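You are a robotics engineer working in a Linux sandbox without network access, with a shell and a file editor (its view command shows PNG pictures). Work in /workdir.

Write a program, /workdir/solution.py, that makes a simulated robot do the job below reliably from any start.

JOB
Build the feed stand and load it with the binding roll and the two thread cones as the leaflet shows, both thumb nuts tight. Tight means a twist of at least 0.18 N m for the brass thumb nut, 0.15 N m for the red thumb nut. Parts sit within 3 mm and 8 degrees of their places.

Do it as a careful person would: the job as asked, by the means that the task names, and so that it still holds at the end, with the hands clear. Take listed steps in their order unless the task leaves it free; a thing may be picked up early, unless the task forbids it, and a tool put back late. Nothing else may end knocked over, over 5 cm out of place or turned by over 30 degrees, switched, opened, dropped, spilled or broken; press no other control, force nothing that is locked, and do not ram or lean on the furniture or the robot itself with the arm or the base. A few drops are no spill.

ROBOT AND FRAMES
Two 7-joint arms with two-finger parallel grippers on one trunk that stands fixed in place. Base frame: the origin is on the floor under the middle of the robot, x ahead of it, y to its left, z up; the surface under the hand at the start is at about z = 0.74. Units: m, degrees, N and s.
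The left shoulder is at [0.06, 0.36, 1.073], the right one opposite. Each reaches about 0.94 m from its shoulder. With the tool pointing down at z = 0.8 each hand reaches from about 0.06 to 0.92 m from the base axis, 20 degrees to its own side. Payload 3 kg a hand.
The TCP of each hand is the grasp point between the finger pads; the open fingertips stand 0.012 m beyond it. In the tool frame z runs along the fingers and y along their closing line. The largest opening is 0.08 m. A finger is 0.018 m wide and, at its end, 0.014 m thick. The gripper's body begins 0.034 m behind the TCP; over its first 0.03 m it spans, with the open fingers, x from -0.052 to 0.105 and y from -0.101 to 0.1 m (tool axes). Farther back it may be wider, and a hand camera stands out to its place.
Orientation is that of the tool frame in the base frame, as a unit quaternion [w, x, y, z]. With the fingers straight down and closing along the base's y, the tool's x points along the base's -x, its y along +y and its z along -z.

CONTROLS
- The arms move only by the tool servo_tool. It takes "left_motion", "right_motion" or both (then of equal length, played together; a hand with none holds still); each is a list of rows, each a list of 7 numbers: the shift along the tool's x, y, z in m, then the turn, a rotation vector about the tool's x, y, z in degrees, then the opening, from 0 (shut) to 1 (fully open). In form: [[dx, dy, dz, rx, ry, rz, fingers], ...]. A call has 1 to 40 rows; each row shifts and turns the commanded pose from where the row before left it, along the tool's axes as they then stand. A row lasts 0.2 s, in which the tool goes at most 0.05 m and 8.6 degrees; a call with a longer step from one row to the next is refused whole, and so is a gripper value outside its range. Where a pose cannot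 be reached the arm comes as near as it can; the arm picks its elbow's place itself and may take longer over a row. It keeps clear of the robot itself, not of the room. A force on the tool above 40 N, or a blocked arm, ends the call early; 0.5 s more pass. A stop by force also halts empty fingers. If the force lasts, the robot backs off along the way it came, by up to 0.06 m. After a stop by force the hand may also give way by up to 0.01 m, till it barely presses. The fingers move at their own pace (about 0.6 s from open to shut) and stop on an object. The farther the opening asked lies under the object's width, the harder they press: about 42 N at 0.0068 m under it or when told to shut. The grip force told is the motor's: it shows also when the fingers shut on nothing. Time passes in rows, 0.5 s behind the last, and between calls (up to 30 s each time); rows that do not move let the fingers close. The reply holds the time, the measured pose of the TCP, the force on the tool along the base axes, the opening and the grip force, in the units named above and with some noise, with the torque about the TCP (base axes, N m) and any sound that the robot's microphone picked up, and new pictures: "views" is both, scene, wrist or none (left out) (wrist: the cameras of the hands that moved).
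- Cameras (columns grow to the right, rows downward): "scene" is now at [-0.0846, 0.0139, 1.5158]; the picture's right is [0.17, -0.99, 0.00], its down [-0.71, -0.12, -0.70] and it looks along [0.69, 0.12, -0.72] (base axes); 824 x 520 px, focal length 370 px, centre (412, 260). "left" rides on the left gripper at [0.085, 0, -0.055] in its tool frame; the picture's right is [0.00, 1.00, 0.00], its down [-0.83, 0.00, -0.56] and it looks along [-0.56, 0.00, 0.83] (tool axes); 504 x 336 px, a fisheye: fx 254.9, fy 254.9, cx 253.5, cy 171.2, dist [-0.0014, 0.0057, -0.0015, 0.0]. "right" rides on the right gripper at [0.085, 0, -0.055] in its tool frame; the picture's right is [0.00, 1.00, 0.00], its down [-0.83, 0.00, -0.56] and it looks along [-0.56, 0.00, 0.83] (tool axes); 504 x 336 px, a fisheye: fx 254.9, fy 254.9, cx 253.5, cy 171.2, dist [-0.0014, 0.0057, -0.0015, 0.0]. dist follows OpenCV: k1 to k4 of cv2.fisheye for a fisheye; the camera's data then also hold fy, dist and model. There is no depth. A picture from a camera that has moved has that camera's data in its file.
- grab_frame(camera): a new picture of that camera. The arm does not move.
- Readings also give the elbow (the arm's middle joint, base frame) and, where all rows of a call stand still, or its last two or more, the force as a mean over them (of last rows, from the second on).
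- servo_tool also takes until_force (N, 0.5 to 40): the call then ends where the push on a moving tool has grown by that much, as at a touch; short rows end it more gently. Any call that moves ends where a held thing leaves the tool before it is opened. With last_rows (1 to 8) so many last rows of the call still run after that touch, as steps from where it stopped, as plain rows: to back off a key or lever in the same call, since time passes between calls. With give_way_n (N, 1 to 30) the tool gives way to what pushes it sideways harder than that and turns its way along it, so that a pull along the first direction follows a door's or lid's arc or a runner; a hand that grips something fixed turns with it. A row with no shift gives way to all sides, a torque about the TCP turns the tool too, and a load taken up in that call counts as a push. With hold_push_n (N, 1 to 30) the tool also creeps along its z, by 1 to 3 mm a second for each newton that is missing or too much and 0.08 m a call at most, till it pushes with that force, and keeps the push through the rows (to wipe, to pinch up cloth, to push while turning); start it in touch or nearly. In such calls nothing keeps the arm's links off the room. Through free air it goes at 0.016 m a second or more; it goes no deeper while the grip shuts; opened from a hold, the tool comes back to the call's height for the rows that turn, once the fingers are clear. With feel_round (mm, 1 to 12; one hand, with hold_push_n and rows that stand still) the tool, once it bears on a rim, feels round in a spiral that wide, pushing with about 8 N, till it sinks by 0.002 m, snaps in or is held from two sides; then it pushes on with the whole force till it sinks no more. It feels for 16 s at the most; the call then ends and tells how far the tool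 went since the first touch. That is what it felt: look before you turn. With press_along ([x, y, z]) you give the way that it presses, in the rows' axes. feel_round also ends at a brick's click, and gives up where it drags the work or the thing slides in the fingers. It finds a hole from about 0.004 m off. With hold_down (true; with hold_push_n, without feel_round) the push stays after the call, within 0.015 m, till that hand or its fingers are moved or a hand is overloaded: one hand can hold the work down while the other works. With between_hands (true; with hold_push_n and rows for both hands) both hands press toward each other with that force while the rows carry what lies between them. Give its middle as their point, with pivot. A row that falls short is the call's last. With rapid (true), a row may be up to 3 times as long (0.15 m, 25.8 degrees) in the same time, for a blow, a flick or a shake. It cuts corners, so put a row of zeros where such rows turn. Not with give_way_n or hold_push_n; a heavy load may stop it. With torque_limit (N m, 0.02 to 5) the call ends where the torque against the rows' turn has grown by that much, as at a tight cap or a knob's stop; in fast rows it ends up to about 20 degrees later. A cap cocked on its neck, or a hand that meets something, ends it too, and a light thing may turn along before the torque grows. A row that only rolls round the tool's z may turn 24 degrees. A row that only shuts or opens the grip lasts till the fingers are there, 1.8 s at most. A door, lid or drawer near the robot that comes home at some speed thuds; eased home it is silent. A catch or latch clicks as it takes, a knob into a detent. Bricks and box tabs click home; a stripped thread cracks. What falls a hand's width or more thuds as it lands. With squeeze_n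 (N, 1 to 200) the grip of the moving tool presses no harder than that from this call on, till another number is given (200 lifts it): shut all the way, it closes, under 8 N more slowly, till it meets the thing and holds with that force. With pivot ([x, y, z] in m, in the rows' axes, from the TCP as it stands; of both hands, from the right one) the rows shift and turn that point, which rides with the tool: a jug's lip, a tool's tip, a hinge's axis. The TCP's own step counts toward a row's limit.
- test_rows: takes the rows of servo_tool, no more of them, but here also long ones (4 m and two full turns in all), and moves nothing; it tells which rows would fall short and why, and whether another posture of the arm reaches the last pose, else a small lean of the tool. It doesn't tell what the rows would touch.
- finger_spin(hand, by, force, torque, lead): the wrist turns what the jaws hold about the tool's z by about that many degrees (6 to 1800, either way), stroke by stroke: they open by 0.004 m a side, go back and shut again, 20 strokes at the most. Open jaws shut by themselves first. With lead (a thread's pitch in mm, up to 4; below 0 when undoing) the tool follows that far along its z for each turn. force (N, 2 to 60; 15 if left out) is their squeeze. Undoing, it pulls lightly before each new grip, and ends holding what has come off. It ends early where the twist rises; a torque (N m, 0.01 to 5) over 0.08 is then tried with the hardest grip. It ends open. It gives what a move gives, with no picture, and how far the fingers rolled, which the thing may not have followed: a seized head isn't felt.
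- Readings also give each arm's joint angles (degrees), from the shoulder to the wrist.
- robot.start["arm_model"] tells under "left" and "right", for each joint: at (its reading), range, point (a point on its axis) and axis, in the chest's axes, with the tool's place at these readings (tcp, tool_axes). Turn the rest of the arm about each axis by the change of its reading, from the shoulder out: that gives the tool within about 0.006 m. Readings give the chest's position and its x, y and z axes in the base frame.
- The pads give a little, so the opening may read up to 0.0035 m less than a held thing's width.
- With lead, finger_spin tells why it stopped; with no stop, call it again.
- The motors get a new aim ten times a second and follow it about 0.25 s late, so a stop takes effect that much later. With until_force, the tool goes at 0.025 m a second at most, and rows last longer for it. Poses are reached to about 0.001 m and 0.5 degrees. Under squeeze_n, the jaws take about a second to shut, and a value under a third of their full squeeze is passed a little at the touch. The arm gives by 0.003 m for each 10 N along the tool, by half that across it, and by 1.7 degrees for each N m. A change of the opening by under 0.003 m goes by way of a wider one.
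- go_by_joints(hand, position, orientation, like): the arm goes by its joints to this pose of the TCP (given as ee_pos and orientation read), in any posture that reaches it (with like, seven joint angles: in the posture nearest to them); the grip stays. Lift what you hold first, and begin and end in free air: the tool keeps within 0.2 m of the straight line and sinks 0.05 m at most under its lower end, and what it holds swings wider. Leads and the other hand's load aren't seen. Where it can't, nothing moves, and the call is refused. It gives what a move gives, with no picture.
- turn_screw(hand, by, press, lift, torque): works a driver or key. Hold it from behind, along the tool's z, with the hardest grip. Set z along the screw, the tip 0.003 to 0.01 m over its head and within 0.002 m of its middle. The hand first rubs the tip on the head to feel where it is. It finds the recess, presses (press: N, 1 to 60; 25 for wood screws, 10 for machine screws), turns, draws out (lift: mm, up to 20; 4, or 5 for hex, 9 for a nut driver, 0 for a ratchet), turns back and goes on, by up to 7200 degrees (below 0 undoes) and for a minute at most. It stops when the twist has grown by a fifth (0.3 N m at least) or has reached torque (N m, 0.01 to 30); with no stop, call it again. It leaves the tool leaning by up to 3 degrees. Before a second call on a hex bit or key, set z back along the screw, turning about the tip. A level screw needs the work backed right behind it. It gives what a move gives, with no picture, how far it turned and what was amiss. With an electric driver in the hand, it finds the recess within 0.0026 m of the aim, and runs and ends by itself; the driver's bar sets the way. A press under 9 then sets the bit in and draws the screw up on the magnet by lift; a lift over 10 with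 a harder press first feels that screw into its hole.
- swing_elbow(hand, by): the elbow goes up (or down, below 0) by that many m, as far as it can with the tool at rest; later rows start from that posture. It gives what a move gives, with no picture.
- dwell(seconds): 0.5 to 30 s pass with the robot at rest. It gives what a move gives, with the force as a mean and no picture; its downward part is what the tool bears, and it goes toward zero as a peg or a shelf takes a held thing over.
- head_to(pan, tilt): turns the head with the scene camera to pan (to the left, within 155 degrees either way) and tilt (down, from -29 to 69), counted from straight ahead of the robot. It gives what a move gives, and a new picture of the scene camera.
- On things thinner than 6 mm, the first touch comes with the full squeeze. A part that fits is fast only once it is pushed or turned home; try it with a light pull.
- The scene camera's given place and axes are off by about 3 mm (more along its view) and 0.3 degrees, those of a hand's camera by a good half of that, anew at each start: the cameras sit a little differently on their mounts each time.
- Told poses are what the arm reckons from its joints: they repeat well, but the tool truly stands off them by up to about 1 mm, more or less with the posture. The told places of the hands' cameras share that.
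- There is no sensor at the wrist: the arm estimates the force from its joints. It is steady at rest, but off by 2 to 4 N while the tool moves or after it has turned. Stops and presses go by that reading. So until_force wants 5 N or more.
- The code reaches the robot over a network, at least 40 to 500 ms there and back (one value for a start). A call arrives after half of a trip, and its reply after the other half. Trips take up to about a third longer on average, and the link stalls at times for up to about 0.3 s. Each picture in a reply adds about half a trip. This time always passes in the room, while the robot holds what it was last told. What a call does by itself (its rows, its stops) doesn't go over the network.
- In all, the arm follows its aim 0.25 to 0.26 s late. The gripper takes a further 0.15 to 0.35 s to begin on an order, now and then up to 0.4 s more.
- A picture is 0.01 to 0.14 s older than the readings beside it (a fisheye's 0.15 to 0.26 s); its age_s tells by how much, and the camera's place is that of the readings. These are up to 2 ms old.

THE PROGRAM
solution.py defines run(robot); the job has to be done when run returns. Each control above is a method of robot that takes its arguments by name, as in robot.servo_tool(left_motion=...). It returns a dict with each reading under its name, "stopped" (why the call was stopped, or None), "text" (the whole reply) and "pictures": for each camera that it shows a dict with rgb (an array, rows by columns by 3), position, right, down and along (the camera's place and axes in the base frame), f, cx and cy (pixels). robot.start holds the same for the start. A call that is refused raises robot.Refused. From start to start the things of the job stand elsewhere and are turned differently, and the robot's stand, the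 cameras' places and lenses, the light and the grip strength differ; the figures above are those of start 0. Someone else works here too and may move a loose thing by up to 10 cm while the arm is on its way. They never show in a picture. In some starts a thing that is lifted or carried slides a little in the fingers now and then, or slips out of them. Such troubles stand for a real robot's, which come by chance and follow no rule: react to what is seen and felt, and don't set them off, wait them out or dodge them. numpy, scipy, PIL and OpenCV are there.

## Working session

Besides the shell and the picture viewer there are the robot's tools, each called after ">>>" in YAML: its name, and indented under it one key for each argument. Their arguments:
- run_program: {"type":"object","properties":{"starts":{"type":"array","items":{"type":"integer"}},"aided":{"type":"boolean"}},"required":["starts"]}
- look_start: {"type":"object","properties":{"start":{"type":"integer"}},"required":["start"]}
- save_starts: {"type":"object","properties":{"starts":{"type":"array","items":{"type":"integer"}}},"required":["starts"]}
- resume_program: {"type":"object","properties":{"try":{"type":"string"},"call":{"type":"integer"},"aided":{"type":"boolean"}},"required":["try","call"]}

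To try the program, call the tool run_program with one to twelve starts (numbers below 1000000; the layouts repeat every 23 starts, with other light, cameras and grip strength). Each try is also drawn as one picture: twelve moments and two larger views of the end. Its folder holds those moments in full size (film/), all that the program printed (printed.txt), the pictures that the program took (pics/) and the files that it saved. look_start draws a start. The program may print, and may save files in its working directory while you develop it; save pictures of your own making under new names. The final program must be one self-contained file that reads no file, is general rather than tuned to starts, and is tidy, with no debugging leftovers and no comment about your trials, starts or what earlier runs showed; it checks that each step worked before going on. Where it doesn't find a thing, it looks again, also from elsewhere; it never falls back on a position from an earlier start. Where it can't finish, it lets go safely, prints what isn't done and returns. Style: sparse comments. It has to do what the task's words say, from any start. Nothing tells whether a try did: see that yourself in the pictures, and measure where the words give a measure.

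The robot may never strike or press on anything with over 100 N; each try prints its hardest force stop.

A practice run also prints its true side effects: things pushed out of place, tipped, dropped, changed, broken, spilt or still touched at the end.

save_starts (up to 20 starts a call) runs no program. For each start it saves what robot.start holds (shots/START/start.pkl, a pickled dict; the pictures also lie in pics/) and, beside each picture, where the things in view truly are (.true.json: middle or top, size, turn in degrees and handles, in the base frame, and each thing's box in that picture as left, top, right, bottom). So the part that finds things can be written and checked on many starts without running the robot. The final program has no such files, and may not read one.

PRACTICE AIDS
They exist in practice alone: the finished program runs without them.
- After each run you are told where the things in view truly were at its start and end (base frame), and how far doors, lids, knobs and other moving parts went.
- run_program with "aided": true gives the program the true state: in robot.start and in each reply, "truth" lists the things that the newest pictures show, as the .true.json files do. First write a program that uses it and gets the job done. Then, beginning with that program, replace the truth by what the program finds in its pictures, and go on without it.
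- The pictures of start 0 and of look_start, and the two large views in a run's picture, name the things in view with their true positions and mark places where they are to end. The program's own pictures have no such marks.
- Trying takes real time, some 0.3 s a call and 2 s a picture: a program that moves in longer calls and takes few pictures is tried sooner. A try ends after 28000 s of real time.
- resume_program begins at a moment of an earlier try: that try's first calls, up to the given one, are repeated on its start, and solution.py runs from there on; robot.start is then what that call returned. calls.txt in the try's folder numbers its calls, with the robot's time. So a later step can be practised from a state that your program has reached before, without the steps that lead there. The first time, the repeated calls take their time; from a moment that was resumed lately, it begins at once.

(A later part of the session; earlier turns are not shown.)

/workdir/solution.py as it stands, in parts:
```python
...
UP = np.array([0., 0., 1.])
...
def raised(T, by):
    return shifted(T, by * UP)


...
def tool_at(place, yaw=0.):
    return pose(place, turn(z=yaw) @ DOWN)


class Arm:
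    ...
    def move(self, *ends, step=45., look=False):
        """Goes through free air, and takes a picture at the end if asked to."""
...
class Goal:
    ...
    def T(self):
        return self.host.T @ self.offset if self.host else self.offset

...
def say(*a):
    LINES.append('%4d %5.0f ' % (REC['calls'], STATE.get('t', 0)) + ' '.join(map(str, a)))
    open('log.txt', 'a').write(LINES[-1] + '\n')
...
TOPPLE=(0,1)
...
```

```bash
cd /workdir; cat src/e_arm.py
```

```text
# ---------------------------------------------------------------- arms

class Trouble(Exception):
    """A step did not go as planned."""


def packed(low, high, radius):
    """Spheres that fill a box."""
    lines = [np.linspace(a + radius, b - radius, int(np.ceil((b - a - 2 * radius) / (1.4 * radius))) + 1)
             for a, b in zip(low, high)]
    return grid(*lines, [radius + 0.5])


HAND = np.vstack([packed((-22, -101, -68), (22, 101, -34), 10), packed((-29, -101, -110), (29, 101, -60), 22),
                  packed((-54, -19, -82), (-26, 19, -42), 12), packed((22, -21, -100), (108, 21, -40), 14),
                  grid([0], [0], [-140, -190, -240], [56])])
REST_JOINTS, LINK_BEADS = [7, 2, -8, 114, 0, 64, -1], 9


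def hand_beads(opening):
    z = np.array([9.5, 4, -2, -9, -16, -23, -30])
    inner, outer = np.interp(z, [-34, -6], [12, 0]) + 2.5, np.interp(z, [-24, -6, 12], [29, 16, 14]) - 2.5
    finger = [(x, opening / 2 + y, h, 2.5) for h, *ys in zip(z, inner, outer) for y in ys for x in (-6.5, 0, 6.5)]
    return np.vstack([finger, np.multiply(finger, [1, -1, 1, 1]), HAND])


def carried(tools, beads):
    places = beads[:, :3] @ tools[:, :3, :3].transpose(0, 2, 1) + tools[:, None, :3, 3]
    return np.dstack([places, np.broadcast_to(beads[:, 3], places.shape[:2])])


def tool_at(place, yaw=0.):
    return pose(place, turn(z=yaw) @ DOWN)


class Arm:
    def __init__(self, robot, side):
        self.robot, self.side, self.sign = robot, side, 1 if side == 'left' else -1
        self.shoulder = np.array([60, 360 * self.sign, 1073.])
        self.rest = tool_at((590, 370 * self.sign, 1120))
        self.mount, self.mat_colour = np.eye(4), None
        self.held = self.hold = self.grip_width = None
        self.bumps = []
        self.read(robot.start)
        self.opening = self.width

    def read(self, reply):
        log('read', self, reply)
        self.reply, self.width = reply, 1000 * reply[self.side + '_opening']
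        axes = Rotation.from_quat(np.roll(reply[self.side + '_orientation'], -1)).as_matrix()
        self.tool = pose(1000 * np.array(reply[self.side + '_ee_pos']), axes)
        self.moment, self.joints = reply[self.side + '_moment'], reply[self.side + '_joint angles']
        if self.held:
            self.held.T = self.tool @ self.hold

    def posture(self, tools):
        """For an arm in one plane with the tool: wrist, direction of the forearm, last joint, and a cost of the reach."""
        along = tools[:, :3, 2]
        knuckle = tools[:, :3, 3] - 210 * along
        across = unit(np.cross(along, knuckle - self.shoulder))
        ahead = np.cross(across, along)
        wrist = knuckle - 88 * ahead
        line, stretch = unit(wrist - self.shoulder), np.linalg.norm(wrist - self.shoulder, axis=1)
        droop = 0.211 + np.arccos(np.clip((stretch ** 2 + 393 ** 2 - 327 ** 2) / (2 * stretch * 393), -1, 1))[:, None]
        forearm = np.cos(droop) * line + np.sin(droop) * np.cross(line, across)
        roll = -np.degrees(np.arctan2(dot(ahead, tools[:, :3, 1]), -dot(ahead, tools[:, :3, 0])))
        roll = (roll + 45 * self.sign + 180) % 360 - 180
        bend = angle(line, along) - np.degrees(droop[:, 0]) - 20 * ramp(stretch, 680, 620)
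        twist = angle(across, unit(np.cross(line, UP)))
        wound = abs(roll) + 25 * ramp(twist, 20, 55)
        over = np.maximum(-self.sign * knuckle[:, 1], -self.sign * tools[:, 1, 3] - 50)
        cost = (ramp(stretch, 675, 715) + ramp(bend, 15, 0) + ramp(twist, 15, 55) + ramp(wound, 100, 148) / 2
                + ramp(over, 120, 215))
        for bump in self.bumps:
            alike = (tools[:, :3, :3] * bump[:3, :3]).sum((1, 2)) > 2.75
            cost += 4 * (alike & (np.linalg.norm(tools[:, :3, 3] - bump[:3, 3], axis=1) < 70))
        within = (stretch < 715) & (bend > 0) & (twist < 55) & (wound < 148) & (over < 215)
        return wrist, forearm, roll - 45 * self.sign, np.where(within, cost, np.inf)

    def beads(self, tools, opening):
        """Spheres round the hand, wrist, forearm and elbow at each of these poses. Rolling the hand swings the elbow."""
        wrist, forearm, roll, _ = self.posture(tools)
        inward = self.sign * unit(np.cross(wrist - self.shoulder, -tools[:, :3, 2]))
        links = [np.c_[wrist - back * forearm + aside * inward, 66 + 25 * abs(inward[:, 2])]
                 for back, aside in grid([0, 70, 140, 210], [0, 68])]
        elbow = wrist - 384 * forearm
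        elbow[:, 1] -= 0.003 * (elbow[:, 0] - self.shoulder[0]) * roll
        links.append(np.c_[elbow, np.full(len(tools), 115)])
        return np.hstack([carried(tools, hand_beads(opening)), np.stack(links, 1)])

    def coordinates(self, T):
        """Place, lean and yaw, with the yaw counted within the range of the last joint."""
        lean = swing(-UP, T[:3, 2])
        yaw = heading((turn(*-lean) @ T[:3, :3] @ DOWN)[:, 0])
        near = heading(T[:3, 3] - self.shoulder) + self.posture(T[None])[2][0]
        return np.r_[T[:3, 3], lean[:2], (yaw - near + 180) % 360 - 180 + near]

    def line(self, start, end, step=45.):
        a, b = self.coordinates(start), self.coordinates(end)
        degrees = 8 - max(np.hypot(*a[3:5]), np.hypot(*b[3:5])) / 40
        count = int(max(np.linalg.norm((b - a)[:3]) / step, np.linalg.norm((b - a)[3:]) / degrees)) + 1
        return [pose(q[:3], turn(*q[3:5]) @ turn(z=q[5]) @ DOWN) for q in np.linspace(a, b, count + 1)[1:]]

    def call(self, control, **arguments):
        try:
            self.read(getattr(self.robot, control)(**arguments))
        except self.robot.Refused as reason:
            raise Trouble(f'the {self.side} arm refused a move: {reason}')

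    @property
    def swivel(self):
        """How far the elbow has drifted round from where the last joint's angle would have it."""
        return abs(self.joints[2] + 0.18 * self.joints[6] - REST_JOINTS[2])

    def unswivel(self):
        self.call('go_by_joints', hand=self.side, position=list(self.rest[:3, 3] / 1000), orientation=[0, 0, 1, 0],
                  like=REST_JOINTS)
        log('follow', self, [self.rest], {})

    def follow(self, poses, views='none', **options):
        """Runs through the poses, one row each. Tells whether it got to the end without a stop."""
        while poses:
            part, poses = poses[:40], poses[40:]
            changes = [inverse(a) @ b for a, b in zip([self.tool] + part, part)]
            rows = [[*map(float, c[:3, 3] / 1000), *map(float, Rotation.from_matrix(c[:3, :3]).as_rotvec(degrees=True)),
                     float(np.clip(self.opening / 80, 0, 1))] for c in changes]
            self.call('servo_tool', **{self.side + '_motion': rows}, views='none' if poses else views, **options)
            log('follow', self, part, options)
            if self.held and ('left the tool' in str(self.reply['stopped']) or self.width < self.grip_width - 7):
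                thing, self.held = self.held, None
                thing.lose()
                raise Trouble(f'the {thing.name} slipped out of the fingers')
            if self.reply['stopped']:
                return False
        return True

    def move(self, *ends, step=45., look=False):
        """Goes through free air, and takes a picture at the end if asked to."""
        poses = []
        for start, end in zip((self.tool,) + ends, ends):
            poses += self.line(start, end, step) + [end]
        through = self.follow(poses + poses[-1:] * 2 * look, 'wrist' if look else 'none')
        if not through or np.linalg.norm(self.tool[:3, 3] - ends[-1][:3, 3]) > 8:
            self.bumps.append(self.tool)
            raise Trouble(f'the {self.side} arm ' + ('fell short' if through else 'was stopped'))
        return self.view(self.reply) if look else None

    def feel(self, end, step, force):
        """Goes slowly toward a pose until it touches something. Tells how much of the way is left."""
        self.follow(self.line(self.tool, end, step), until_force=force)
        return np.linalg.norm(self.tool[:3, 3] - end[:3, 3])

    def roll(self, by, rate, pitch=0., rests=0):
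        """Turns the hand about its own axis, sinking as on a thread."""
        angles = np.linspace(0, by, int(np.ceil(abs(by) / rate)) + 1)[1:]
        poses = [raised(spun(self.tool, a), -pitch * a / 360) for a in angles]
        self.follow(poses + poses[-1:] * rests)

    def fingers(self, opening, **options):
        self.opening = opening
        self.follow([self.tool] * 3, **options)

    def view(self, reply):
        view = View(reply['pictures'][self.side], self.tool, self.width, self.mount, self.mat_colour)
        self.mat_colour = view.mat_colour
        log('view', self, view)
        return view
```

```bash
cd /workdir; cat > /tmp/topple.txt <<'EOF'
_restore0 = _restore
def _restore(job, S):
    _restore0(job, S); arm = job.arms[1]; m = [p for p in job.bench.parts if p.name == 'mast'][0]
    d = np.array([*TOPPLE, 0.]); top = m.T[:3, 3] + 165 * UP; yaw = 0
    arm.opening = 0; arm.move(tool_at(top - 40 * d + 130 * UP, yaw)); arm.move(tool_at(top - 40 * d, yaw))
    arm.move(tool_at(top + 30 * d, yaw), step=6); arm.move(raised(arm.tool, 120)); say('TOPPLED')
EOF
python dev/resume.py 034_0 251 "TOPPLE=(0,1)" | head -3; cat /tmp/topple.txt >> solution.py; grep -n "def say" -A5 solution.py | head -12; sed -n 1,140p src/h_job.py
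```

```text
2063 lines
1937:def say(*a):
1938-    LINES.append('%4d %5.0f ' % (REC['calls'], STATE.get('t', 0)) + ' '.join(map(str, a)))
1939-    open('log.txt', 'a').write(LINES[-1] + '\n')
1940-def _fit(kind, thing, T, views, **k):
1941-    b = STATE['job'].bench
1942-    REC['fits'].append(dict(kind=kind, name=thing.name, standing=thing.standing, before=thing.T, T=T, views=[v.id for v in views], others=b.screens(thing), call=REC['calls'], **k))

# ---------------------------------------------------------------- the job

# Each step: the part, its post, the height of its foot over the base's foot, and the height at which it meets the post.
Step = namedtuple('Step', 'name post foot entry')
STEPS = [Step(*step) for step in [
    ('roller', ROLLER_PIN, 12, 47), ('washer', SPINDLE, 12, 86), ('white flange', SPINDLE, 16, 86),
    ('roll', SPINDLE, 31, 86), ('yellow flange', SPINDLE, 44, 86), ('spring', SPINDLE, 61, 86),
    ('brass nut', SPINDLE, 76.9, 85),
    *[(name, socket, *heights) for name, *heights in (('pin', 12, 29.6), ('plate', 30, 96), ('pad', 33, 96), ('holder', 41, 96))
      for socket in SOCKETS],
    ('black cone', SOCKETS[0], 41, 96), ('red cone', SOCKETS[1], 41, 96),
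    ('mast', MAST_SOCKET, 12, 42), ('guide', MAST_SOCKET, 162, 180), ('red nut', MAST_SOCKET, 184.2, 192)]]
THREADS = {'brass nut': (1.25, 0.18), 'red nut': (1.0, 0.15)}  # pitch, and the least twist in N m
TRIES, REPEATS = 16, 3  # moves for one step, and times that the same trouble is put up with


class Job:
    def __init__(self, robot):
        self.bench, self.arms = Bench(), [Arm(robot, side) for side in ('left', 'right')]
        self.planner = Planner(self.bench, self.arms)
        self.eyes = Eyes(self.bench, self.arms, self.planner)

    def pick(self, plan):
        """Takes a part as planned, unless it turns out to lie otherwise."""
        arm, thing, eyes = plan.arm, plan.thing, self.eyes
        on_part, out = inverse(thing.T) @ plan.tool, way_out(thing.T)
        arm.opening, views = plan.grip.opening, []
        for lookout in (self.planner.lookout(arm, plan.tool, out), None):
            views.append(eyes.travel(arm, shifted(thing.T @ on_part, 28 * out) if lookout is None else lookout, look=True))
            if not eyes.inspect(thing, views):
                thing.lose(mistaken=True)
            if eyes.watch(views[-1]) or thing.T is None:
                return False
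            change = inverse(plan.tool) @ thing.T @ on_part
            if np.linalg.norm(change[:3, 3]) > 5 or tilt(change) > 6:
                return False
        tool = thing.T @ on_part
        arm.move(shifted(tool, 20 * out))
        if arm.feel(tool, 4, 10) > 2.5 and arm.feel(tool, 2, 10) > 2.5:
            arm.bumps.append(arm.tool)
            raise Trouble(f'the fingers met something at the {thing.name}')
        arm.fingers(0, squeeze_n=GRASPS[thing.name][1])
        log('grip', arm, plan)
        if abs(arm.width - plan.grip.width) > 6.5:
            raise Trouble(f'the fingers missed the {thing.name}')
        rise = max(45, thing.goal.entry - thing.goal.height(thing) + 25) * out if thing.goal else 45 * UP
        self.bench.take(thing)
        arm.held, arm.grip_width = thing, max(plan.grip.width, arm.width)
        arm.hold = shifted(inverse(plan.grip.tool), (inverse(arm.tool) @ tool)[:3, 3] * [1, 0, 1])
        arm.move(shifted(arm.tool, rise), step=12)
        return True

    def lower(self, arm, goal):
        """Brings the held part onto its goal, down to where it can be let go."""
        thing, misses = arm.held, 0
        for _ in range(7):
            cost, spin, release = self.planner.placing(arm, thing, inverse(arm.hold), arm.grip_width, goal)
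            if cost == np.inf or misses > 2:
                break

            def at(height, nudge=0):
                aside = turn(z=nudge) @ [0.7 * (misses + 1) * bool(nudge), 0, 0]
                return shifted(goal.T @ spin @ inverse(arm.hold), aside + height * way_out(goal.T))

            view = self.eyes.travel(arm, at(goal.entry + HOVER + 35 * (thing.name == 'mast')), look=True)
            moved = self.eyes.inspect_hold(arm, view)
            if goal.host:
                self.eyes.inspect_host(goal, [view])
            if moved > 3:
                continue
            for nudge in ([0], [0, 90, 180, 270, 360], [45, 135, 225, 315])[misses]:
                arm.move(at(goal.entry + 6, nudge))
                log('aim', arm, goal)
                if goal.kind in ('mat', 'thread'):
                    left = arm.feel(at(goal.entry - 2, nudge), 1.2, 6)
                    log('touch', arm, left)
                    if left < 4.5 or goal.kind == 'mat':
                        return spin
                    continue
                left = arm.feel(at(goal.entry - 6, nudge), 1.2, 7)
                log('entry', arm, left)
                if left < 2:
                    arm.feel(at(release + 4), 5, 9)
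                    arm.feel(at(release - (release == 0)), 1.5, 8)
                    log('down', arm, arm.tool[2, 3] - at(release)[2, 3])
                    return spin
            misses += 1
        raise Trouble(f'the {thing.name} would not go to its place')

    def let_go(self, arm):
        arm.held = None
        arm.fingers(arm.grip_width + FINGER_ROOM)

    def put(self, arm, goal):
        thing = arm.held
        spin = self.lower(arm, goal)
        if goal.kind == 'thread':
            return self.screw(arm, goal)
        self.let_go(arm)
        clear = max(goal.T[2, 3] + goal.entry + 25 - thing.T[2, 3], 0) + 20
        thing.T = goal.T @ spin
        try:
            arm.move(raised(arm.tool, 20), step=10)
            view = arm.move(raised(arm.tool, clear), look=True)
            if goal.kind == 'hub':
                view = self.centre_roll(arm, goal, spin[:3, 3])
            seen = self.eyes.on_post(thing, goal, [view], 0) if goal.host else self.eyes.inspect(thing, [view])
            if not seen or (goal.host and not thing.seated):
                raise Trouble(f'the {thing.name} does not sit in its place')
        except Trouble:
            thing.lose()
            raise

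    def centre_roll(self, arm, goal, aside):
        """Pushes the roll with two fingers till it drops over the hub."""
        arm.opening = 60
        self.eyes.travel(arm, raised(goal.T @ pusher(aside, 72), 60))
        arm.move(goal.T @ pusher(aside, 72), step=15)
        arm.feel(goal.T @ pusher(aside, 52), 3, 9)
        arm.feel(goal.T @ pusher(aside, 45), 1.2, 8)
        log('push', arm, 0)
        return arm.move(goal.T @ pusher(aside, 54), raised(goal.T @ pusher(aside, 54), 85), step=25, look=True)

    def stroke(self, arm, start, squeeze, by, rate, pitch=0., stages=1):
        """Grips, turns clockwise, lets go and winds back. The fingers slip once the nut holds. Tells the most twist felt."""
        arm.move(start)
        arm.fingers(0, squeeze_n=squeeze)
        gripped, moments = arm.width > arm.grip_width - 6, []
        for _ in range(stages):
            arm.roll(by / stages, rate, pitch, 3 * (stages > 1))
            moments.append(arm.moment[2])
        log('stroke', arm, squeeze)
        self.let_go(arm)
        twist = np.ptp(moments + [arm.moment[2]])
        log('twist', _r(np.subtract(moments, arm.moment[2]), 2), arm.moment) if stages > 1 else None
        arm.roll(arm.coordinates(arm.tool)[5] - arm.coordinates(start)[5], 20)
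        if not gripped:
            raise Trouble('the nut has left its post')
        return twist
```

>>> resume_program:
  try: "034_start0"
  call: 600
  aided: true

```text
start 0: the program ran to its end; ended at 2245 s after 286 calls; force stops 0; side effects: none; picture: runs/037_start0/film.png
truly, at the start (base frame, m): red felt washer middle [0.72, 0.292, 0.763], turned -90.0 degrees; white reel flange middle [0.78, 0.45, 0.759], turned 119.0 degrees; small binding roll middle [0.82, 0.298, 0.764], turned -90.0 degrees; yellow reel flange middle [0.615, 0.489, 0.76], turned 170.0 degrees; brake spring middle [0.653, 0.322, 0.769], turned -90.0 degrees; green guide roller middle [0.593, 0.295, 0.776], turned -90.0 degrees; spool pin middle [0.593, -0.155, 0.794], turned -90.0 degrees; spool plate middle [0.835, -0.168, 0.765], turned -90.0 degrees; orange foam pad middle [0.747, -0.168, 0.765], turned -90.0 degrees; cone holder middle [0.838, -0.41, 0.755], turned -167.0 degrees; small black thread cone middle [0.921, -0.357, 0.785], turned -27.0 degrees; spool pin middle [0.593, -0.207, 0.794], turned -90.0 degrees; spool plate middle [0.835, -0.256, 0.765], turned -90.0 degrees; orange foam pad middle [0.747, -0.256, 0.765], turned -90.0 degrees; cone holder middle [0.819, -0.099, 0.772], turned 46.0 degrees; small red thread cone middle [0.665, -0.316, 0.797], turned 133.0 degrees
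truly, at the end (base frame, m): white reel flange middle [0.693, 0.161, 0.775], turned -56.0 degrees; small binding roll middle [0.694, 0.16, 0.783], turned -179.0 degrees; yellow reel flange middle [0.693, 0.161, 0.804], turned 111.0 degrees; brake spring middle [0.694, 0.162, 0.821], turned 0.0 degrees; green guide roller middle [0.638, 0.091, 0.779], turned 169.0 degrees; spool plate middle [0.676, -0.059, 0.786], turned -159.0 degrees; orange foam pad middle [0.676, -0.059, 0.789], turned -66.0 degrees; small black thread cone middle [0.677, 0.039, 0.838], turned 63.0 degrees; spool plate middle [0.677, 0.039, 0.786], turned -70.0 degrees; orange foam pad middle [0.677, 0.039, 0.789], turned 0.0 degrees; small red thread cone middle [0.676, -0.06, 0.838], turned 133.0 degrees; square mast middle [0.575, 0.122, 0.758], turned 140.0 degrees; thread guide arm middle [0.833, 0.182, 0.773], turned -90.0 degrees; brass thumb nut middle [0.693, 0.161, 0.836], turned -55.0 degrees; red thumb nut middle [0.597, -0.361, 0.759], turned -96.0 degrees; door lever middle [0.389, 0.616, 1.021], turned to -0.0 degrees (shut 0.0, open 40.0)
truly, parts that move: door lever turns from 0 (shut) to 40 (open) degrees: -0 at the start, -0 to -0 on the way, -0 at the end
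Stopped: the mast could not be fitted. Not fitted: mast, guide, red nut.
```

```bash
cd /workdir; sed -n 140,400p src/h_job.py
```

```text
        return twist

    def straighten(self, arm, tool):
        """Pinches the nut lightly from two sides, since the twist can cock the mast in its socket."""
        for roll in (90, 0):
            arm.move(spun(tool, roll))
            arm.fingers(0, squeeze_n=11)
            self.let_go(arm)

    def screw(self, arm, goal):
        """Runs the nut down with a light grip till it sinks no more, then tightens it with a firm one."""
        nut, axes, reach = arm.held, arm.tool[:3, :3], arm.hold[2, 3]
        (pitch, tight), height, arm.held = THREADS[nut.name], min(goal.height(nut), goal.entry), None

        def at(height):
            return pose(goal.T[:3, 3] + goal.T[:3, 2] * (max(height, 0) + reach), axes)

        def measure(above):
            view = arm.move(at(height + above), look=True)
            self.eyes.inspect_host(goal, [view])
            if not self.eyes.on_post(nut, goal, [view], goal.entry + 3):
                raise Trouble(f'the {nut.name} is not on its post')
            return goal.height(nut)

        try:
            for _ in range(7):
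                count = 3 if height > 3.5 else 2
                for level in height - np.arange(count) * pitch * 2 / 3:
                    self.stroke(arm, at(level), 11, 240, 20 if count == 3 else 12, pitch)
                goal = self.goal(goal.step, upright=True)
                before, height = height, measure(25)
                if before - height < 0.5 * pitch and height < 3.5:
                    break
            else:
                raise Trouble(f'the {nut.name} does not go down')
            twists = []
            while len(twists) < 2 or max(twists) < tight:
                if len(twists) > 3:
                    raise Trouble(f'the {nut.name} does not get tight')
                twists.append(self.stroke(arm, at(height), 30, 75, 5, stages=5))
            if goal.step.post == MAST_SOCKET:
                self.straighten(arm, at(height))
            measure(25)
            arm.move(at(height + 45))
        except Trouble:
            nut.lose()
            raise
        nut.seated = True

    def screw_on(self, nut, goal):
        """Goes on with a nut that is already on its thread."""
        grip = grips(nut)[0]
        ways = [(*self.planner.placing(arm, nut, grip.tool, grip.width, goal), arm) for arm in self.arms]
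        _, spin, _, arm = min(ways, key=first)
        if spin is None:
            raise Trouble(f'the {nut.name} is out of reach')
        arm.opening, arm.grip_width, arm.hold = grip.opening, grip.width, inverse(grip.tool)
        self.eyes.inspect_host(goal, [self.eyes.travel(arm, raised(goal.T @ spin @ grip.tool, goal.height(nut) + 25), look=True)])
        arm.held = nut
        self.screw(arm, goal)

    def set_down(self, arm):
        """Puts the held part on a free place of the mat, upright if that can be done."""
        thing = arm.held
        arm.follow(arm.line(arm.tool, raised(arm.tool, 40), 15))
        for stop, _ in self.planner.stops(thing, arm.tool[:3, 3]):
            with suppress(Trouble):
                self.put(arm, stop)
            if not arm.held:
                return
        for end in self.planner.layings(arm):
            with suppress(Trouble):
                if arm.held:
                    self.eyes.travel(arm, raised(end, 30))
                break
        if arm.held:
            arm.feel(raised(arm.tool, TABLE_TOP - arm.tool[2, 3]), 3, 6)
            thing.lose()
            self.let_go(arm)
            arm.move(raised(arm.tool, 60), step=15)

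    def recover(self):
        """Frees the hands after a step has gone wrong."""
        for arm in self.arms:
            if arm.held:
                self.set_down(arm)
            if not arm.held and apart(arm.tool[:3, 3], arm.rest[:3, 3]) > 20:
                arm.fingers(min(max(arm.opening, arm.width + FINGER_ROOM), 80))
                arm.follow(arm.line(arm.tool, raised(arm.tool, max(30, 900 - arm.tool[2, 3])), 15))

    def undone(self):
        done = [part.goal.step for part in self.bench.parts if part.seated]
        return [step for step in STEPS if step not in done]

    def goal(self, step, upright=False):
        """A step's place on its pin or mast as that leans, or as if it stood upright."""
        kind = 'hub' if step.name == 'roll' else 'thread' if step.name in THREADS else 'post'
        for part in self.bench.parts:
            if part.seated and part.name in RODS and part.goal.step.post == step.post and not upright:
                return Goal(part, pose(UP * (step.foot - part.goal.step.foot)), step.entry - step.foot, kind, step)
        return Goal(self.bench.base, pose((*step.post, step.foot)), step.entry - step.foot, kind, step)

    def missing(self, step):
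        """The parts to look for: any that is newly lost, and the step's own while none is at hand."""
        parts = self.bench.parts
        needed = all(part.T is None or part.seated for part in parts if part.name == step.name)
        return [part for part in parts if part.T is None and (not part.sought or (needed and part.name == step.name))]

    def advance(self, step):
        """Makes the next move toward a step of the leaflet."""
        goal, parts = self.goal(step), self.bench.parts
        for part in self.missing(step):
            part.sought, taken = True, any(other.goal and other.goal.step == step for other in parts)
            self.eyes.seek(part, goal if part.name == step.name and not taken else None)
        if self.missing(step) or step not in self.undone():
            return
        things = [part for part in parts if part.name == step.name and part.T is not None and not part.seated]
        things = [part for part in things if part.goal] or [part for part in things if self.bench.astray(part)] or things
        if goal.kind == 'thread' and things[0].goal:
            return self.screw_on(things[0], goal)
        plan = self.planner.next_move(things, goal)
        log('plan', step.name, plan, goal)
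        if not plan.arm:
            things[0].lose(mistaken=True)
            raise Trouble(f'there is no way to take the {step.name}')
        try:
            if not self.pick(plan):
                return
            if plan.goal:
                self.put(plan.arm, plan.goal)
            else:
                self.set_down(plan.arm)
        except Trouble:
            if not plan.arm.held:
                plan.thing.lose()
            raise

    def build(self):
        tries, troubles = Counter(), Counter()
        try:
            self.eyes.survey()
            while steps := self.undone():
                tries[steps[0]] += 1
                if tries[steps[0]] > TRIES or max(troubles.values(), default=0) > REPEATS or any(arm.held for arm in self.arms):
                    raise Trouble(f'the {steps[0].name} could not be fitted')
                try:
                    self.advance(steps[0])
                except Trouble as trouble:
                    print(f'Trying again: {trouble}.')
                    troubles[steps[0], str(trouble)] += 1
                    log('trouble', self)
                    with suppress(Trouble):
                        self.recover()
            print('The feed stand is built and loaded, and both thumb nuts are tight.')
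        except Trouble as trouble:
            print(f'Stopped: {trouble}. Not fitted: {", ".join(step.name for step in self.undone())}.')
        for arm in self.arms:
            with suppress(Trouble):
                arm.move(raised(arm.tool, max(0, 1020 - arm.tool[2, 3])), arm.rest)


def run(robot):
    Job(robot).build()
```

```bash
cd /workdir/runs/037_start0; cat printed.txt | head; grep -E "PLAN|TROUBLE|TOPPLED|Trying|grip|GRIP" log.txt | cut -c1-240 | head -60
```

```text
Stopped: the mast could not be fitted. Not fitted: mast, guide, red nut.
   6  1348 TOPPLED
   6  1348 PLAN mast mast right cost 0.4 pitch 0 from [574.0, 61.0, 752.0] 
  13  1369 PLAN mast mast right cost 9.7 pitch 89 from [576.0, 72.0, 758.0] FETCH
  19  1400   grip w 11.2 (12.0) F [-1.2, 1.0, 3.0] 41.9
  30  1427 PLAN mast mast right cost 9.2 pitch 89 from [577.0, 240.0, 758.0] FETCH
  38  1461   grip w 11.2 (12.0) F [0.1, 0.0, 1.5] 42.1
  49  1487 PLAN mast mast right cost 9.7 pitch 89 from [576.0, 54.0, 758.0] FETCH
  56  1522   grip w 10.9 (12.0) F [-0.5, 0.0, 0.7] 41.5
  67  1548 PLAN mast mast right cost 8.8 pitch 89 from [576.0, 28.0, 758.0] FETCH
  74  1582   grip w 10.9 (12.0) F [-0.5, -0.3, -1.4] 42.0
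  85  1609 PLAN mast mast right cost 8.8 pitch 89 from [576.0, 31.0, 758.0] FETCH
  93  1642   grip w 10.9 (12.0) F [-1.0, -0.4, 0.1] 42.2
 104  1668 PLAN mast mast right cost 8.8 pitch 89 from [576.0, 31.0, 758.0] FETCH
 111  1698   grip w 11.2 (12.0) F [1.1, 0.0, 1.5] 42.2
 122  1724 PLAN mast mast right cost 8.8 pitch 89 from [575.0, 30.0, 758.0] FETCH
 130  1757   grip w 10.9 (12.0) F [-1.0, -0.3, 0.3] 41.9
 141  1783 PLAN mast mast right cost 8.8 pitch 89 from [576.0, 32.0, 758.0] FETCH
 148  1815   grip w 10.9 (12.0) F [0.3, 0.2, 0.6] 41.5
 159  1841 PLAN mast mast right cost 8.8 pitch 89 from [577.0, 32.0, 758.0] FETCH
 167  1876   grip w 10.9 (12.0) F [0.3, 0.9, 0.2] 41.9
 178  1902 PLAN mast mast right cost 8.8 pitch 89 from [575.0, 31.0, 758.0] FETCH
 185  1935   grip w 10.9 (12.0) F [0.2, -1.3, 0.0] 42.6
 196  1962 PLAN mast mast right cost 8.8 pitch 89 from [576.0, 31.0, 758.0] FETCH
 204  1996   grip w 10.9 (12.0) F [-1.7, 0.7, 0.1] 42.0
 215  2021 PLAN mast mast right cost 8.8 pitch 89 from [577.0, 32.0, 758.0] FETCH
 222  2053   grip w 10.9 (12.0) F [-0.8, -1.2, -0.1] 42.0
 233  2079 PLAN mast mast right cost 8.8 pitch 89 from [575.0, 32.0, 758.0] FETCH
 241  2111   grip w 10.9 (12.0) F [-1.1, 0.2, 0.6] 41.8
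 252  2137 PLAN mast mast right cost 8.8 pitch 89 from [576.0, 33.0, 758.0] FETCH
 259  2169   grip w 11.2 (12.0) F [0.0, 0.3, 0.3] 42.2
 270  2194 PLAN mast mast right cost 8.8 pitch 89 from [576.0, 32.0, 758.0] FETCH
 278  2229   grip w 11.2 (12.0) F [0.0, -0.4, -0.2] 42.4
```

View /workdir/runs/037_start0/film.png

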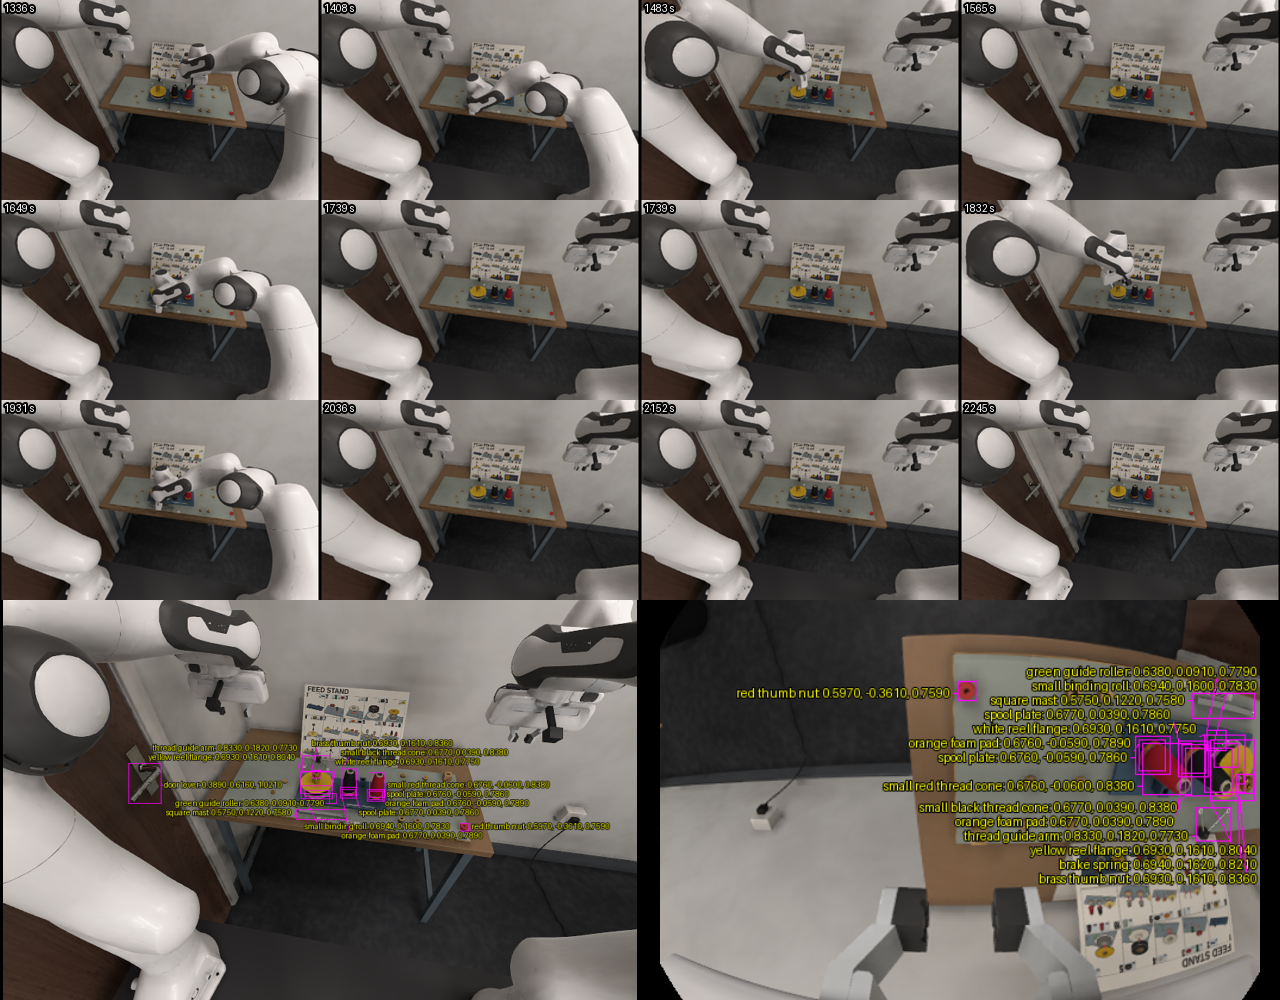

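```bash
cd /workdir; sed -n 1,316p src/f_plan.py
```

```text
# ---------------------------------------------------------------- planning

# Width between the fingers, squeeze, and grips: height on the part and how far it lies beyond the grasp point.
GRASPS = {
    'washer': (50, 15, [(2, 6), (3, 10.5)]), 'pad': (50.6, 12, [(4, 5), (5, 9.5)]), 'plate': (60, 20, [(4, 5), (5, 9.5)]),
    'white flange': (38, 25, [(9, 8), (11.5, 8.5)]), 'yellow flange': (30, 25, [(10, 6.5), (13, 8)]),
    'roller': (16, 20, [(16, 2)]), 'spring': (16, 12, [(8, 6)]), 'roll': (30, 40, [(25, 0)]),
    'brass nut': (31, 20, [(7.5, 8), (10.5, 9.5)]), 'red nut': (25, 20, [(7.5, 8), (10.5, 9.5)]),
    'pin': (8, 25, [(70, 0), (50, 9.5)]), 'mast': (12, 40, [(158, 0), (115, 6)]), 'guide': (20, 25, [(19, 2)]),
    'holder': (29, 20, [(33, 0), (29, 4), (36, 6)]),
    'red cone': (37, 25, [(80, 0), (62, 0)]), 'black cone': (37, 25, [(80, 0), (62, 0)]),
}
PITCHES = (0, 10, 18, 26, 33, 39, 45, 53, 62, 70, 77, 90, 100, 110, 117, 124, 135)
FINGER_ROOM, HOVER, ROLL_WALL, ROLL_ASIDE, HUB_HEIGHT = 11, 50, 33, 14, 12

Grip = namedtuple('Grip', 'tool width opening cost')
Plan = namedtuple('Plan', 'cost arm thing grip tool goal')
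NO_PLAN = Plan(np.inf, *[None] * 5)


class Goal:
    """A place for a part, given in the frame of its host. The part meets its post `entry` above that place."""

    def __init__(self, host, offset, entry=0., kind='mat', step=None):
        self.host, self.offset, self.entry, self.kind, self.step = host, offset, entry, kind, step

    @property
    def T(self):
        return self.host.T @ self.offset if self.host else self.offset

    @property
    def seat(self):
        return raised(self.T, -HUB_HEIGHT * (self.kind == 'hub'))

    def height(self, thing):
        return thing.T[2, 3] - self.seat[2, 3]


def spins(thing, lying=False):
    """The turns that leave a part as it is, or that the fingers undo if it lies."""
    step = {'guide': 360, 'mast': 10 if lying else 90}.get(thing.name, 10)
    turns = [pose(axes=turn(z=a)) for a in range(0, 360, step)]
    if lying and thing.name in EITHER_WAY_UP:
        turns += [pose(UP * thing.shape.height, turn(x=180)) @ T for T in turns]
    return np.array(turns)


def grips(thing):
    width, _, heights = GRASPS[thing.name]
    lying, room, found = thing.lying, FINGER_ROOM + 7 * thing.lying, []
    if lying:
        shares = (0.5, 0.62, 0.75, 0.36, 0.22) if thing.name == 'mast' else (0.5, 0.28)
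        heights = heights * (thing.name != 'mast') + [(share * thing.shape.height, 8) for share in shares]
        heights += [(share * thing.shape.height, 11.5) for share in shares if thing.name == 'mast']
    for rank, (height, beyond) in enumerate(heights):
        for pitch, yaw in grid(sorted({*PITCHES, *np.negative(PITCHES)}), [0, 180] if thing.name == 'guide' else [0]):
            for aside in (-ROLL_WALL, ROLL_WALL) if thing.name == 'roll' else [0]:
                lean = np.radians(abs(abs(pitch) - tilt(thing.T)))
                if lean < (0.55 if thing.name == 'mast' and lying else 1):
                    least = 12 - (width / 2 - 1.8 - 9 * np.sin(lean)) / np.cos(lean) if lying else 0
                    tool = pose(UP * height, turn(z=yaw) @ turn(y=pitch) @ DOWN) @ pose((0, aside, -max(beyond, least)))
                    found.append(Grip(tool, width, width + room, 0.3 * rank + abs(pitch) / 20 + 0.3 * (pitch != 0)))
    if lying and thing.shape.height < 60:
        length = thing.shape.height
        found.append(Grip(pose(UP * length / 2, turn(x=90)) @ pose((0, 0, -4)), length, length + room, 3))
    return sorted(found, key=lambda grip: grip.cost)


def rank(part):
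    """Parts come off from the highest rank down. A pin is drawn out of its plate and pad."""
    return STEPS.index(part.goal.step) + 4.5 * (part.name == 'pin') if part.goal else len(STEPS)


def under(lower, upper):
    return lower.goal and upper.goal and lower.goal.step.post == upper.goal.step.post and rank(lower) < rank(upper)


def way_out(T):
    return T[:3, 2] if tilt(T) < 60 else UP


def backed(tools, by):
    tools = tools.copy()
    tools[:, :3, 3] += by
    return tools


def crowding(gaps, least, enough):
    return np.where(gaps < least, np.inf, 3 * ramp(gaps, enough, least) ** 2)


class Planner:
    """Chooses arms, grips and ways that are in reach and touch nothing."""

    def __init__(self, bench, arms):
        self.bench, self.arms = bench, arms

    def gaps(self, beads, *but):
        """How far each set of spheres keeps from walls and things. What topples easily gets a wider berth."""
        bench, things = self.bench, self.bench.things(*but)
        walls = (bench.wall_distance(beads[..., :3]) - beads[..., 3]).min(-1)
        berth = bench.room(beads * [1, 1, 1, 1.6], [thing for thing in things if thing.shaky])
        return np.minimum.reduce([bench.room(beads, things), berth, walls])

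    def ground(self, beads):
        return (self.bench.ground_distance(beads[..., :3]) - beads[..., 3]).min(-1)

    def strain(self, arm, tools, opening, *but):
        """The cost of being at these poses."""
        beads = arm.beads(tools, opening)
        return arm.posture(tools)[3] + crowding(self.gaps(beads, *but), 2.5, 12) + crowding(self.ground(beads), 0.9, 3)

    def picking(self, arm, thing, grip):
        """The cost and tool pose of the best way to take a thing with this grip."""
        tools, opening = thing.T @ spins(thing, thing.lying) @ grip.tool, grip.opening
        costs = arm.posture(tools)[3]
        leaning = 8 < tilt(thing.T) < 60
        for back in [*np.outer([0, 12, 28, 50, 80], way_out(thing.T)), *np.outer([20, 45] * int(leaning), UP)]:
            left = np.flatnonzero(costs < np.inf)
            if len(left):
                poses = backed(tools[left], back)
                costs[left] = np.maximum(costs[left], self.strain(arm, poses, opening, thing))
                if thing.name != 'roll':
                    costs[left[self.bench.room(arm.beads(poses, opening), [thing]) < 1.2]] = np.inf
        return grip.cost + costs.min(), tools[costs.argmin()]

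    def placing(self, arm, thing, tool, width, goal):
        """The cost, the part's pose from the goal, and the height to let go at, for a tool posed so on the part."""
        turns = spins(thing)
        if goal.kind == 'hub':
            toward = unit(tool[:3, 1] * dot(tool[:3, 1], tool[:3, 3]) * [1, 1, 0])
            turns = np.vstack([turns @ pose(3 * toward + side * ROLL_ASIDE * np.cross(UP, toward)) for side in (-1, 1)])
        tools, opening = goal.T @ turns @ tool, width + FINGER_ROOM
        costs, heights = arm.posture(tools)[3], np.zeros(len(tools))
        if goal.kind == 'thread' and angle(tool[:3, 2], -UP) > 3:
            return np.inf, None, 0
        left, but = np.flatnonzero(costs < np.inf), [thing] + [self.bench.base] * (goal.kind == 'hub')
        while len(left):
            beads = arm.beads(backed(tools[left], heights[left, None] * UP), opening)
            short = np.maximum(2 - self.gaps(beads, *but), 0.5 - self.ground(beads))
            left, short = left[short > 0], short[short > 0]
            heights[left] += np.maximum(short, 1.5)
            costs[heights > max(goal.entry - 10, 0)] = np.inf
            left = left[costs[left] < np.inf]
        for back in (9, 25, 50, goal.entry + HOVER):
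            left = np.flatnonzero(costs < np.inf)
            if len(left):
                poses = backed(tools[left], np.minimum(heights[left, None] + back, goal.entry + HOVER) * UP)
                costs[left] = np.maximum(costs[left], self.strain(arm, poses, opening, *but))
        if goal.kind == 'hub':
            costs += self.strain(arm, goal.T @ np.array([pusher(T[:3, 3], 60) for T in turns]), 60, thing)
        if goal.kind == 'thread':
            costs += abs(arm.posture(tools)[2] + 45 * arm.sign - 120) / 60
        costs += heights / 30
        return costs.min(), turns[costs.argmin()], heights[costs.argmin()]

    def direct(self, thing, goal, picks, limit=np.inf):
        """The best plan that takes a thing to a goal in one go. picks keeps what was worked out for taking it."""
        best = NO_PLAN._replace(cost=limit)
        for k, grip in enumerate(grips(thing)):
            for arm in self.arms:
                if grip.cost < best.cost - 0.3:
                    if (arm, k) not in picks:
                        picks[arm, k] = self.picking(arm, thing, grip)
                    cost, tool = picks[arm, k]
                    if cost < best.cost:
                        cost += self.placing(arm, thing, grip.tool, grip.width, goal)[0]
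                    if cost < best.cost:
                        best = Plan(cost, arm, thing, grip, tool, goal)
        return best if best.arm else NO_PLAN

    def spots(self, thing, toward):
        """Free places on the mat for a part, the best first."""
        bench = self.bench
        places = apply(bench.mat, grid(np.arange(-140, 101, 10), np.arange(-400, 401, 10), [MAT_TOP - TABLE_TOP]))
        columns = bench.screens(thing)
        room = (np.linalg.norm(places[:, None, :2] - columns[:, :2], axis=2) - columns[:, 2]).min(1)
        room = np.minimum(room, box_distance(places, bench.base.T, [*-BASE_HALF, 0], [*BASE_HALF, 12])) - thing.shape.radius
        edge = np.array([bench.inside_mat(place)[0] for place in places]) - thing.shape.radius
        costs = crowding(room, 15, 50) + crowding(edge, 3, 20) + apart(places.T, toward) / 150
        for _ in range(5):
            if costs.min() < np.inf:
                place = places[costs.argmin()]
                yield Goal(None, pose(place, bench.mat[:3, :3])), crowding(room[costs.argmin()], 15, 50)
                costs[apart(places.T, place) < 70] = np.inf

    def stops(self, thing, toward):
        """Places where a part can stand meanwhile. A pin stands only in a cup."""
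        if thing.name != 'pin':
            return self.spots(thing, toward)
        return [(Goal(None, cup.T, cup.shape.height, 'post'), 0) for cup in self.bench.stands if cup.name == 'cup'
                and self.bench.room(np.array([[*apply(cup.T, 30 * UP), 1]]), self.bench.things(thing, cup)) > 0]

    def layings(self, arm):
        """Tool poses that bring the held part down on the mat in any attitude, the best first."""
        thing, ends = arm.held, []
        for spot, _ in self.spots(thing, arm.tool[:3, 3]):
            for share, yaw in grid([0, 0.5, 1], [0, 45, -45, 90, -90]):
                axes = turn(z=yaw) @ turn(*share * swing(arm.tool[:3, 2], -UP)) @ thing.T[:3, :3]
                T = thing.shape.rested(spot.T[:3, 3], axes, MAT_TOP)
                cost = self.strain(arm, raised(T @ inverse(arm.hold), 10)[None], arm.grip_width + FINGER_ROOM, thing)[0]
                ends.append((cost + self.footing(thing, T) + abs(yaw) / 90, T @ inverse(arm.hold)))
        return [end for cost, end in sorted(ends, key=first)[:3] if cost < np.inf]

    def footing(self, thing, T):
        """The cost of leaving a part at this pose: it should keep off the others and the mat's edge, and not fall far."""
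        axis = np.c_[apply(T, np.linspace(0, thing.shape.height, 9)[:, None] * UP), np.full(9, thing.shape.radius)]
        edge = min(self.bench.inside_mat(place)[0] for place in axis[:, :3])
        if self.bench.on_base(axis[:, :3], thing.shape.radius + 5).any():
            return np.inf
        return crowding(self.gaps(axis, thing), 5, 25) + crowding(edge, -15, 15) + (axis[4, 2] - MAT_TOP) / 20

    def plan(self, thing, goal, depth=2):
        """The next move for a part: to its goal, or to a place from where it is easier to handle."""
        picks = {}
        best = self.direct(thing, goal, picks)
        detour = 8 if thing.name in (*RODS, 'guide', 'spring') else 2.5

        def better(stop, extra, depth):
            plan = self.direct(thing, stop, picks, best.cost - extra) if extra < best.cost else NO_PLAN
            if plan.arm:
                with self.bench.supposing({thing: stop.T}):
                    plan = plan._replace(cost=plan.cost + extra + self.plan(thing, goal, depth).cost)
            return min(best, plan, key=first)

        if depth and best.cost > detour + 0.5:
            for toward in [goal.T] + [arm.rest for arm in self.arms if thing.lying]:
                for stop, cost in self.stops(thing, toward[:3, 3]):
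                    best = better(stop, detour + cost, 0)
        if depth > 1 and best.cost > detour + 11 and thing.lying:
            for stop, cost in self.spots(thing, thing.middle - [280, 0, 0]):
                for yaw in (90, -90, 60, -60, 120, -120, 30, -30, 0):
                    T = thing.shape.rested(stop.T[:3, 3], turn(z=yaw) @ turn(y=90 + thing.shape.taper), MAT_TOP)
                    if best.cost > 2 * detour + 14:
                        best = better(Goal(None, T), detour + cost + self.footing(thing, T), 1)
        return best

    def takes(self, thing):
        """All ways to take a thing, with no goal for it."""
        for grip in grips(thing):
            for arm in self.arms:
                cost, tool = self.picking(arm, thing, grip)
                yield Plan(cost, arm, thing, grip, tool, None)

    def graspable(self, thing, moves):
        """Whether a thing could be taken once parts had been moved to these poses, or away."""
        with self.bench.supposing(moves):
            return any(plan.cost < 5 + 3 * thing.lying + plan.grip.cost for plan in self.takes(thing))

    def aside(self, thing, needed, moves):
        """A plan that sets a thing down before the base so that the needed one can be taken."""
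        picks = {}
        for stop, _ in self.stops(thing, apply(self.bench.base.T, [-BASE_HALF[0] - 45, 0, 0])):
            plan = self.direct(thing, stop, picks)
            if plan.arm and self.graspable(needed, {**moves, thing: stop.T}):
                return plan
        return min([NO_PLAN, *self.takes(thing)], key=first) if tilt(thing.T) > 8 else NO_PLAN

    def clearing(self, thing, movable):
        """A plan that moves one of the fewest parts that keep the hand from a thing."""
        away = {part: None for part in movable if part is not thing and apart(part.middle, thing.middle) < 300}
        if not self.graspable(thing, away):
            return NO_PLAN
        for part in sorted(away, key=lambda part: (rank(part), -apart(part.middle, thing.middle))):
            fewer = {other: None for other in away if other is not part}
            if not any(under(other, part) for other in fewer) and self.graspable(thing, fewer):
                away = fewer
        tops = [part for part in away if not any(under(part, other) for other in away)]
        return min([NO_PLAN] + [self.aside(part, thing, away) for part in tops], key=first)

    def freeing(self, thing, moves):
        """A plan that gets a stray part into the open, if need be by first taking fitted parts off again."""
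        plan = self.aside(thing, thing, moves)
        if plan.arm or thing.last is None:
            return plan
        posts = [SPINDLE] + [part.goal.step.post for part in self.bench.parts if part.goal and part.name == 'pad']
        fast = [part for part in self.bench.parts if part.goal and part.goal.step.post in posts
                and part.name not in ('holder', 'black cone', 'red cone')]
        return self.clearing(thing, [part for part in self.bench.parts if part.T is not None and part not in fast])

    def next_move(self, things, goal):
        """The move for one of these like parts, or first for a part that is in its way or would be shut in by it."""
        loose = [part for part in self.bench.parts if not part.seated and part.T is not None and part not in things]
        for part in loose:
            if self.bench.astray(part) and (rescue := self.freeing(part, {})).arm:
                return rescue
        plan = min((self.plan(thing, goal) for thing in things), key=first)
        if plan.cost > 9:
            plan = min([plan] + [self.clearing(thing, loose) for thing in things], key=first)
        if not plan.arm:
            plan = min([NO_PLAN] + [plan for thing in things for plan in self.takes(thing)], key=first)
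        if not plan.arm:
            return min((self.freeing(thing, {}) for thing in things), key=first)
        for part in loose if plan.goal is goal else ():
            if apart(part.middle, goal.T[:3, 3]) < 250 and not part.standing and not self.graspable(part, {plan.thing: goal.T}):
                if (rescue := self.freeing(part, {plan.thing: goal.T})).arm:
                    return rescue
        return plan

    def lookout(self, arm, tool, out):
        """A pose from which the camera sees the place of a grasp from another side."""
        choices = grid([70, 110, 150], [70, -70, 40, -40, 0])
        tools = np.array([spun(shifted(tool, back * out), roll) for back, roll in choices])
        beads = arm.beads(tools, 80)
        costs = arm.posture(tools)[3] + crowding(self.gaps(beads), 2.5, 30) + (choices[:, 0] - abs(choices[:, 1])) / 40
        return tools[costs.argmin()]

    def vantage(self, goal):
        """An arm and a pose for a close look at a post."""
        top = 180 if goal.step.name == 'mast' else 85 if goal.step.name == 'pin' else goal.entry
        choices = grid([60, 90, 130], range(0, 360, 20))
        tools = np.array([tool_at(goal.T[:3, 3] + UP * (top + back), yaw) for back, yaw in choices])
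        costs = [self.strain(arm, tools, 80) + choices[:, 0] / 30 for arm in self.arms]
        k, n = np.unravel_index(np.argmin(costs), np.shape(costs))
        return self.arms[k], tools[n]
```

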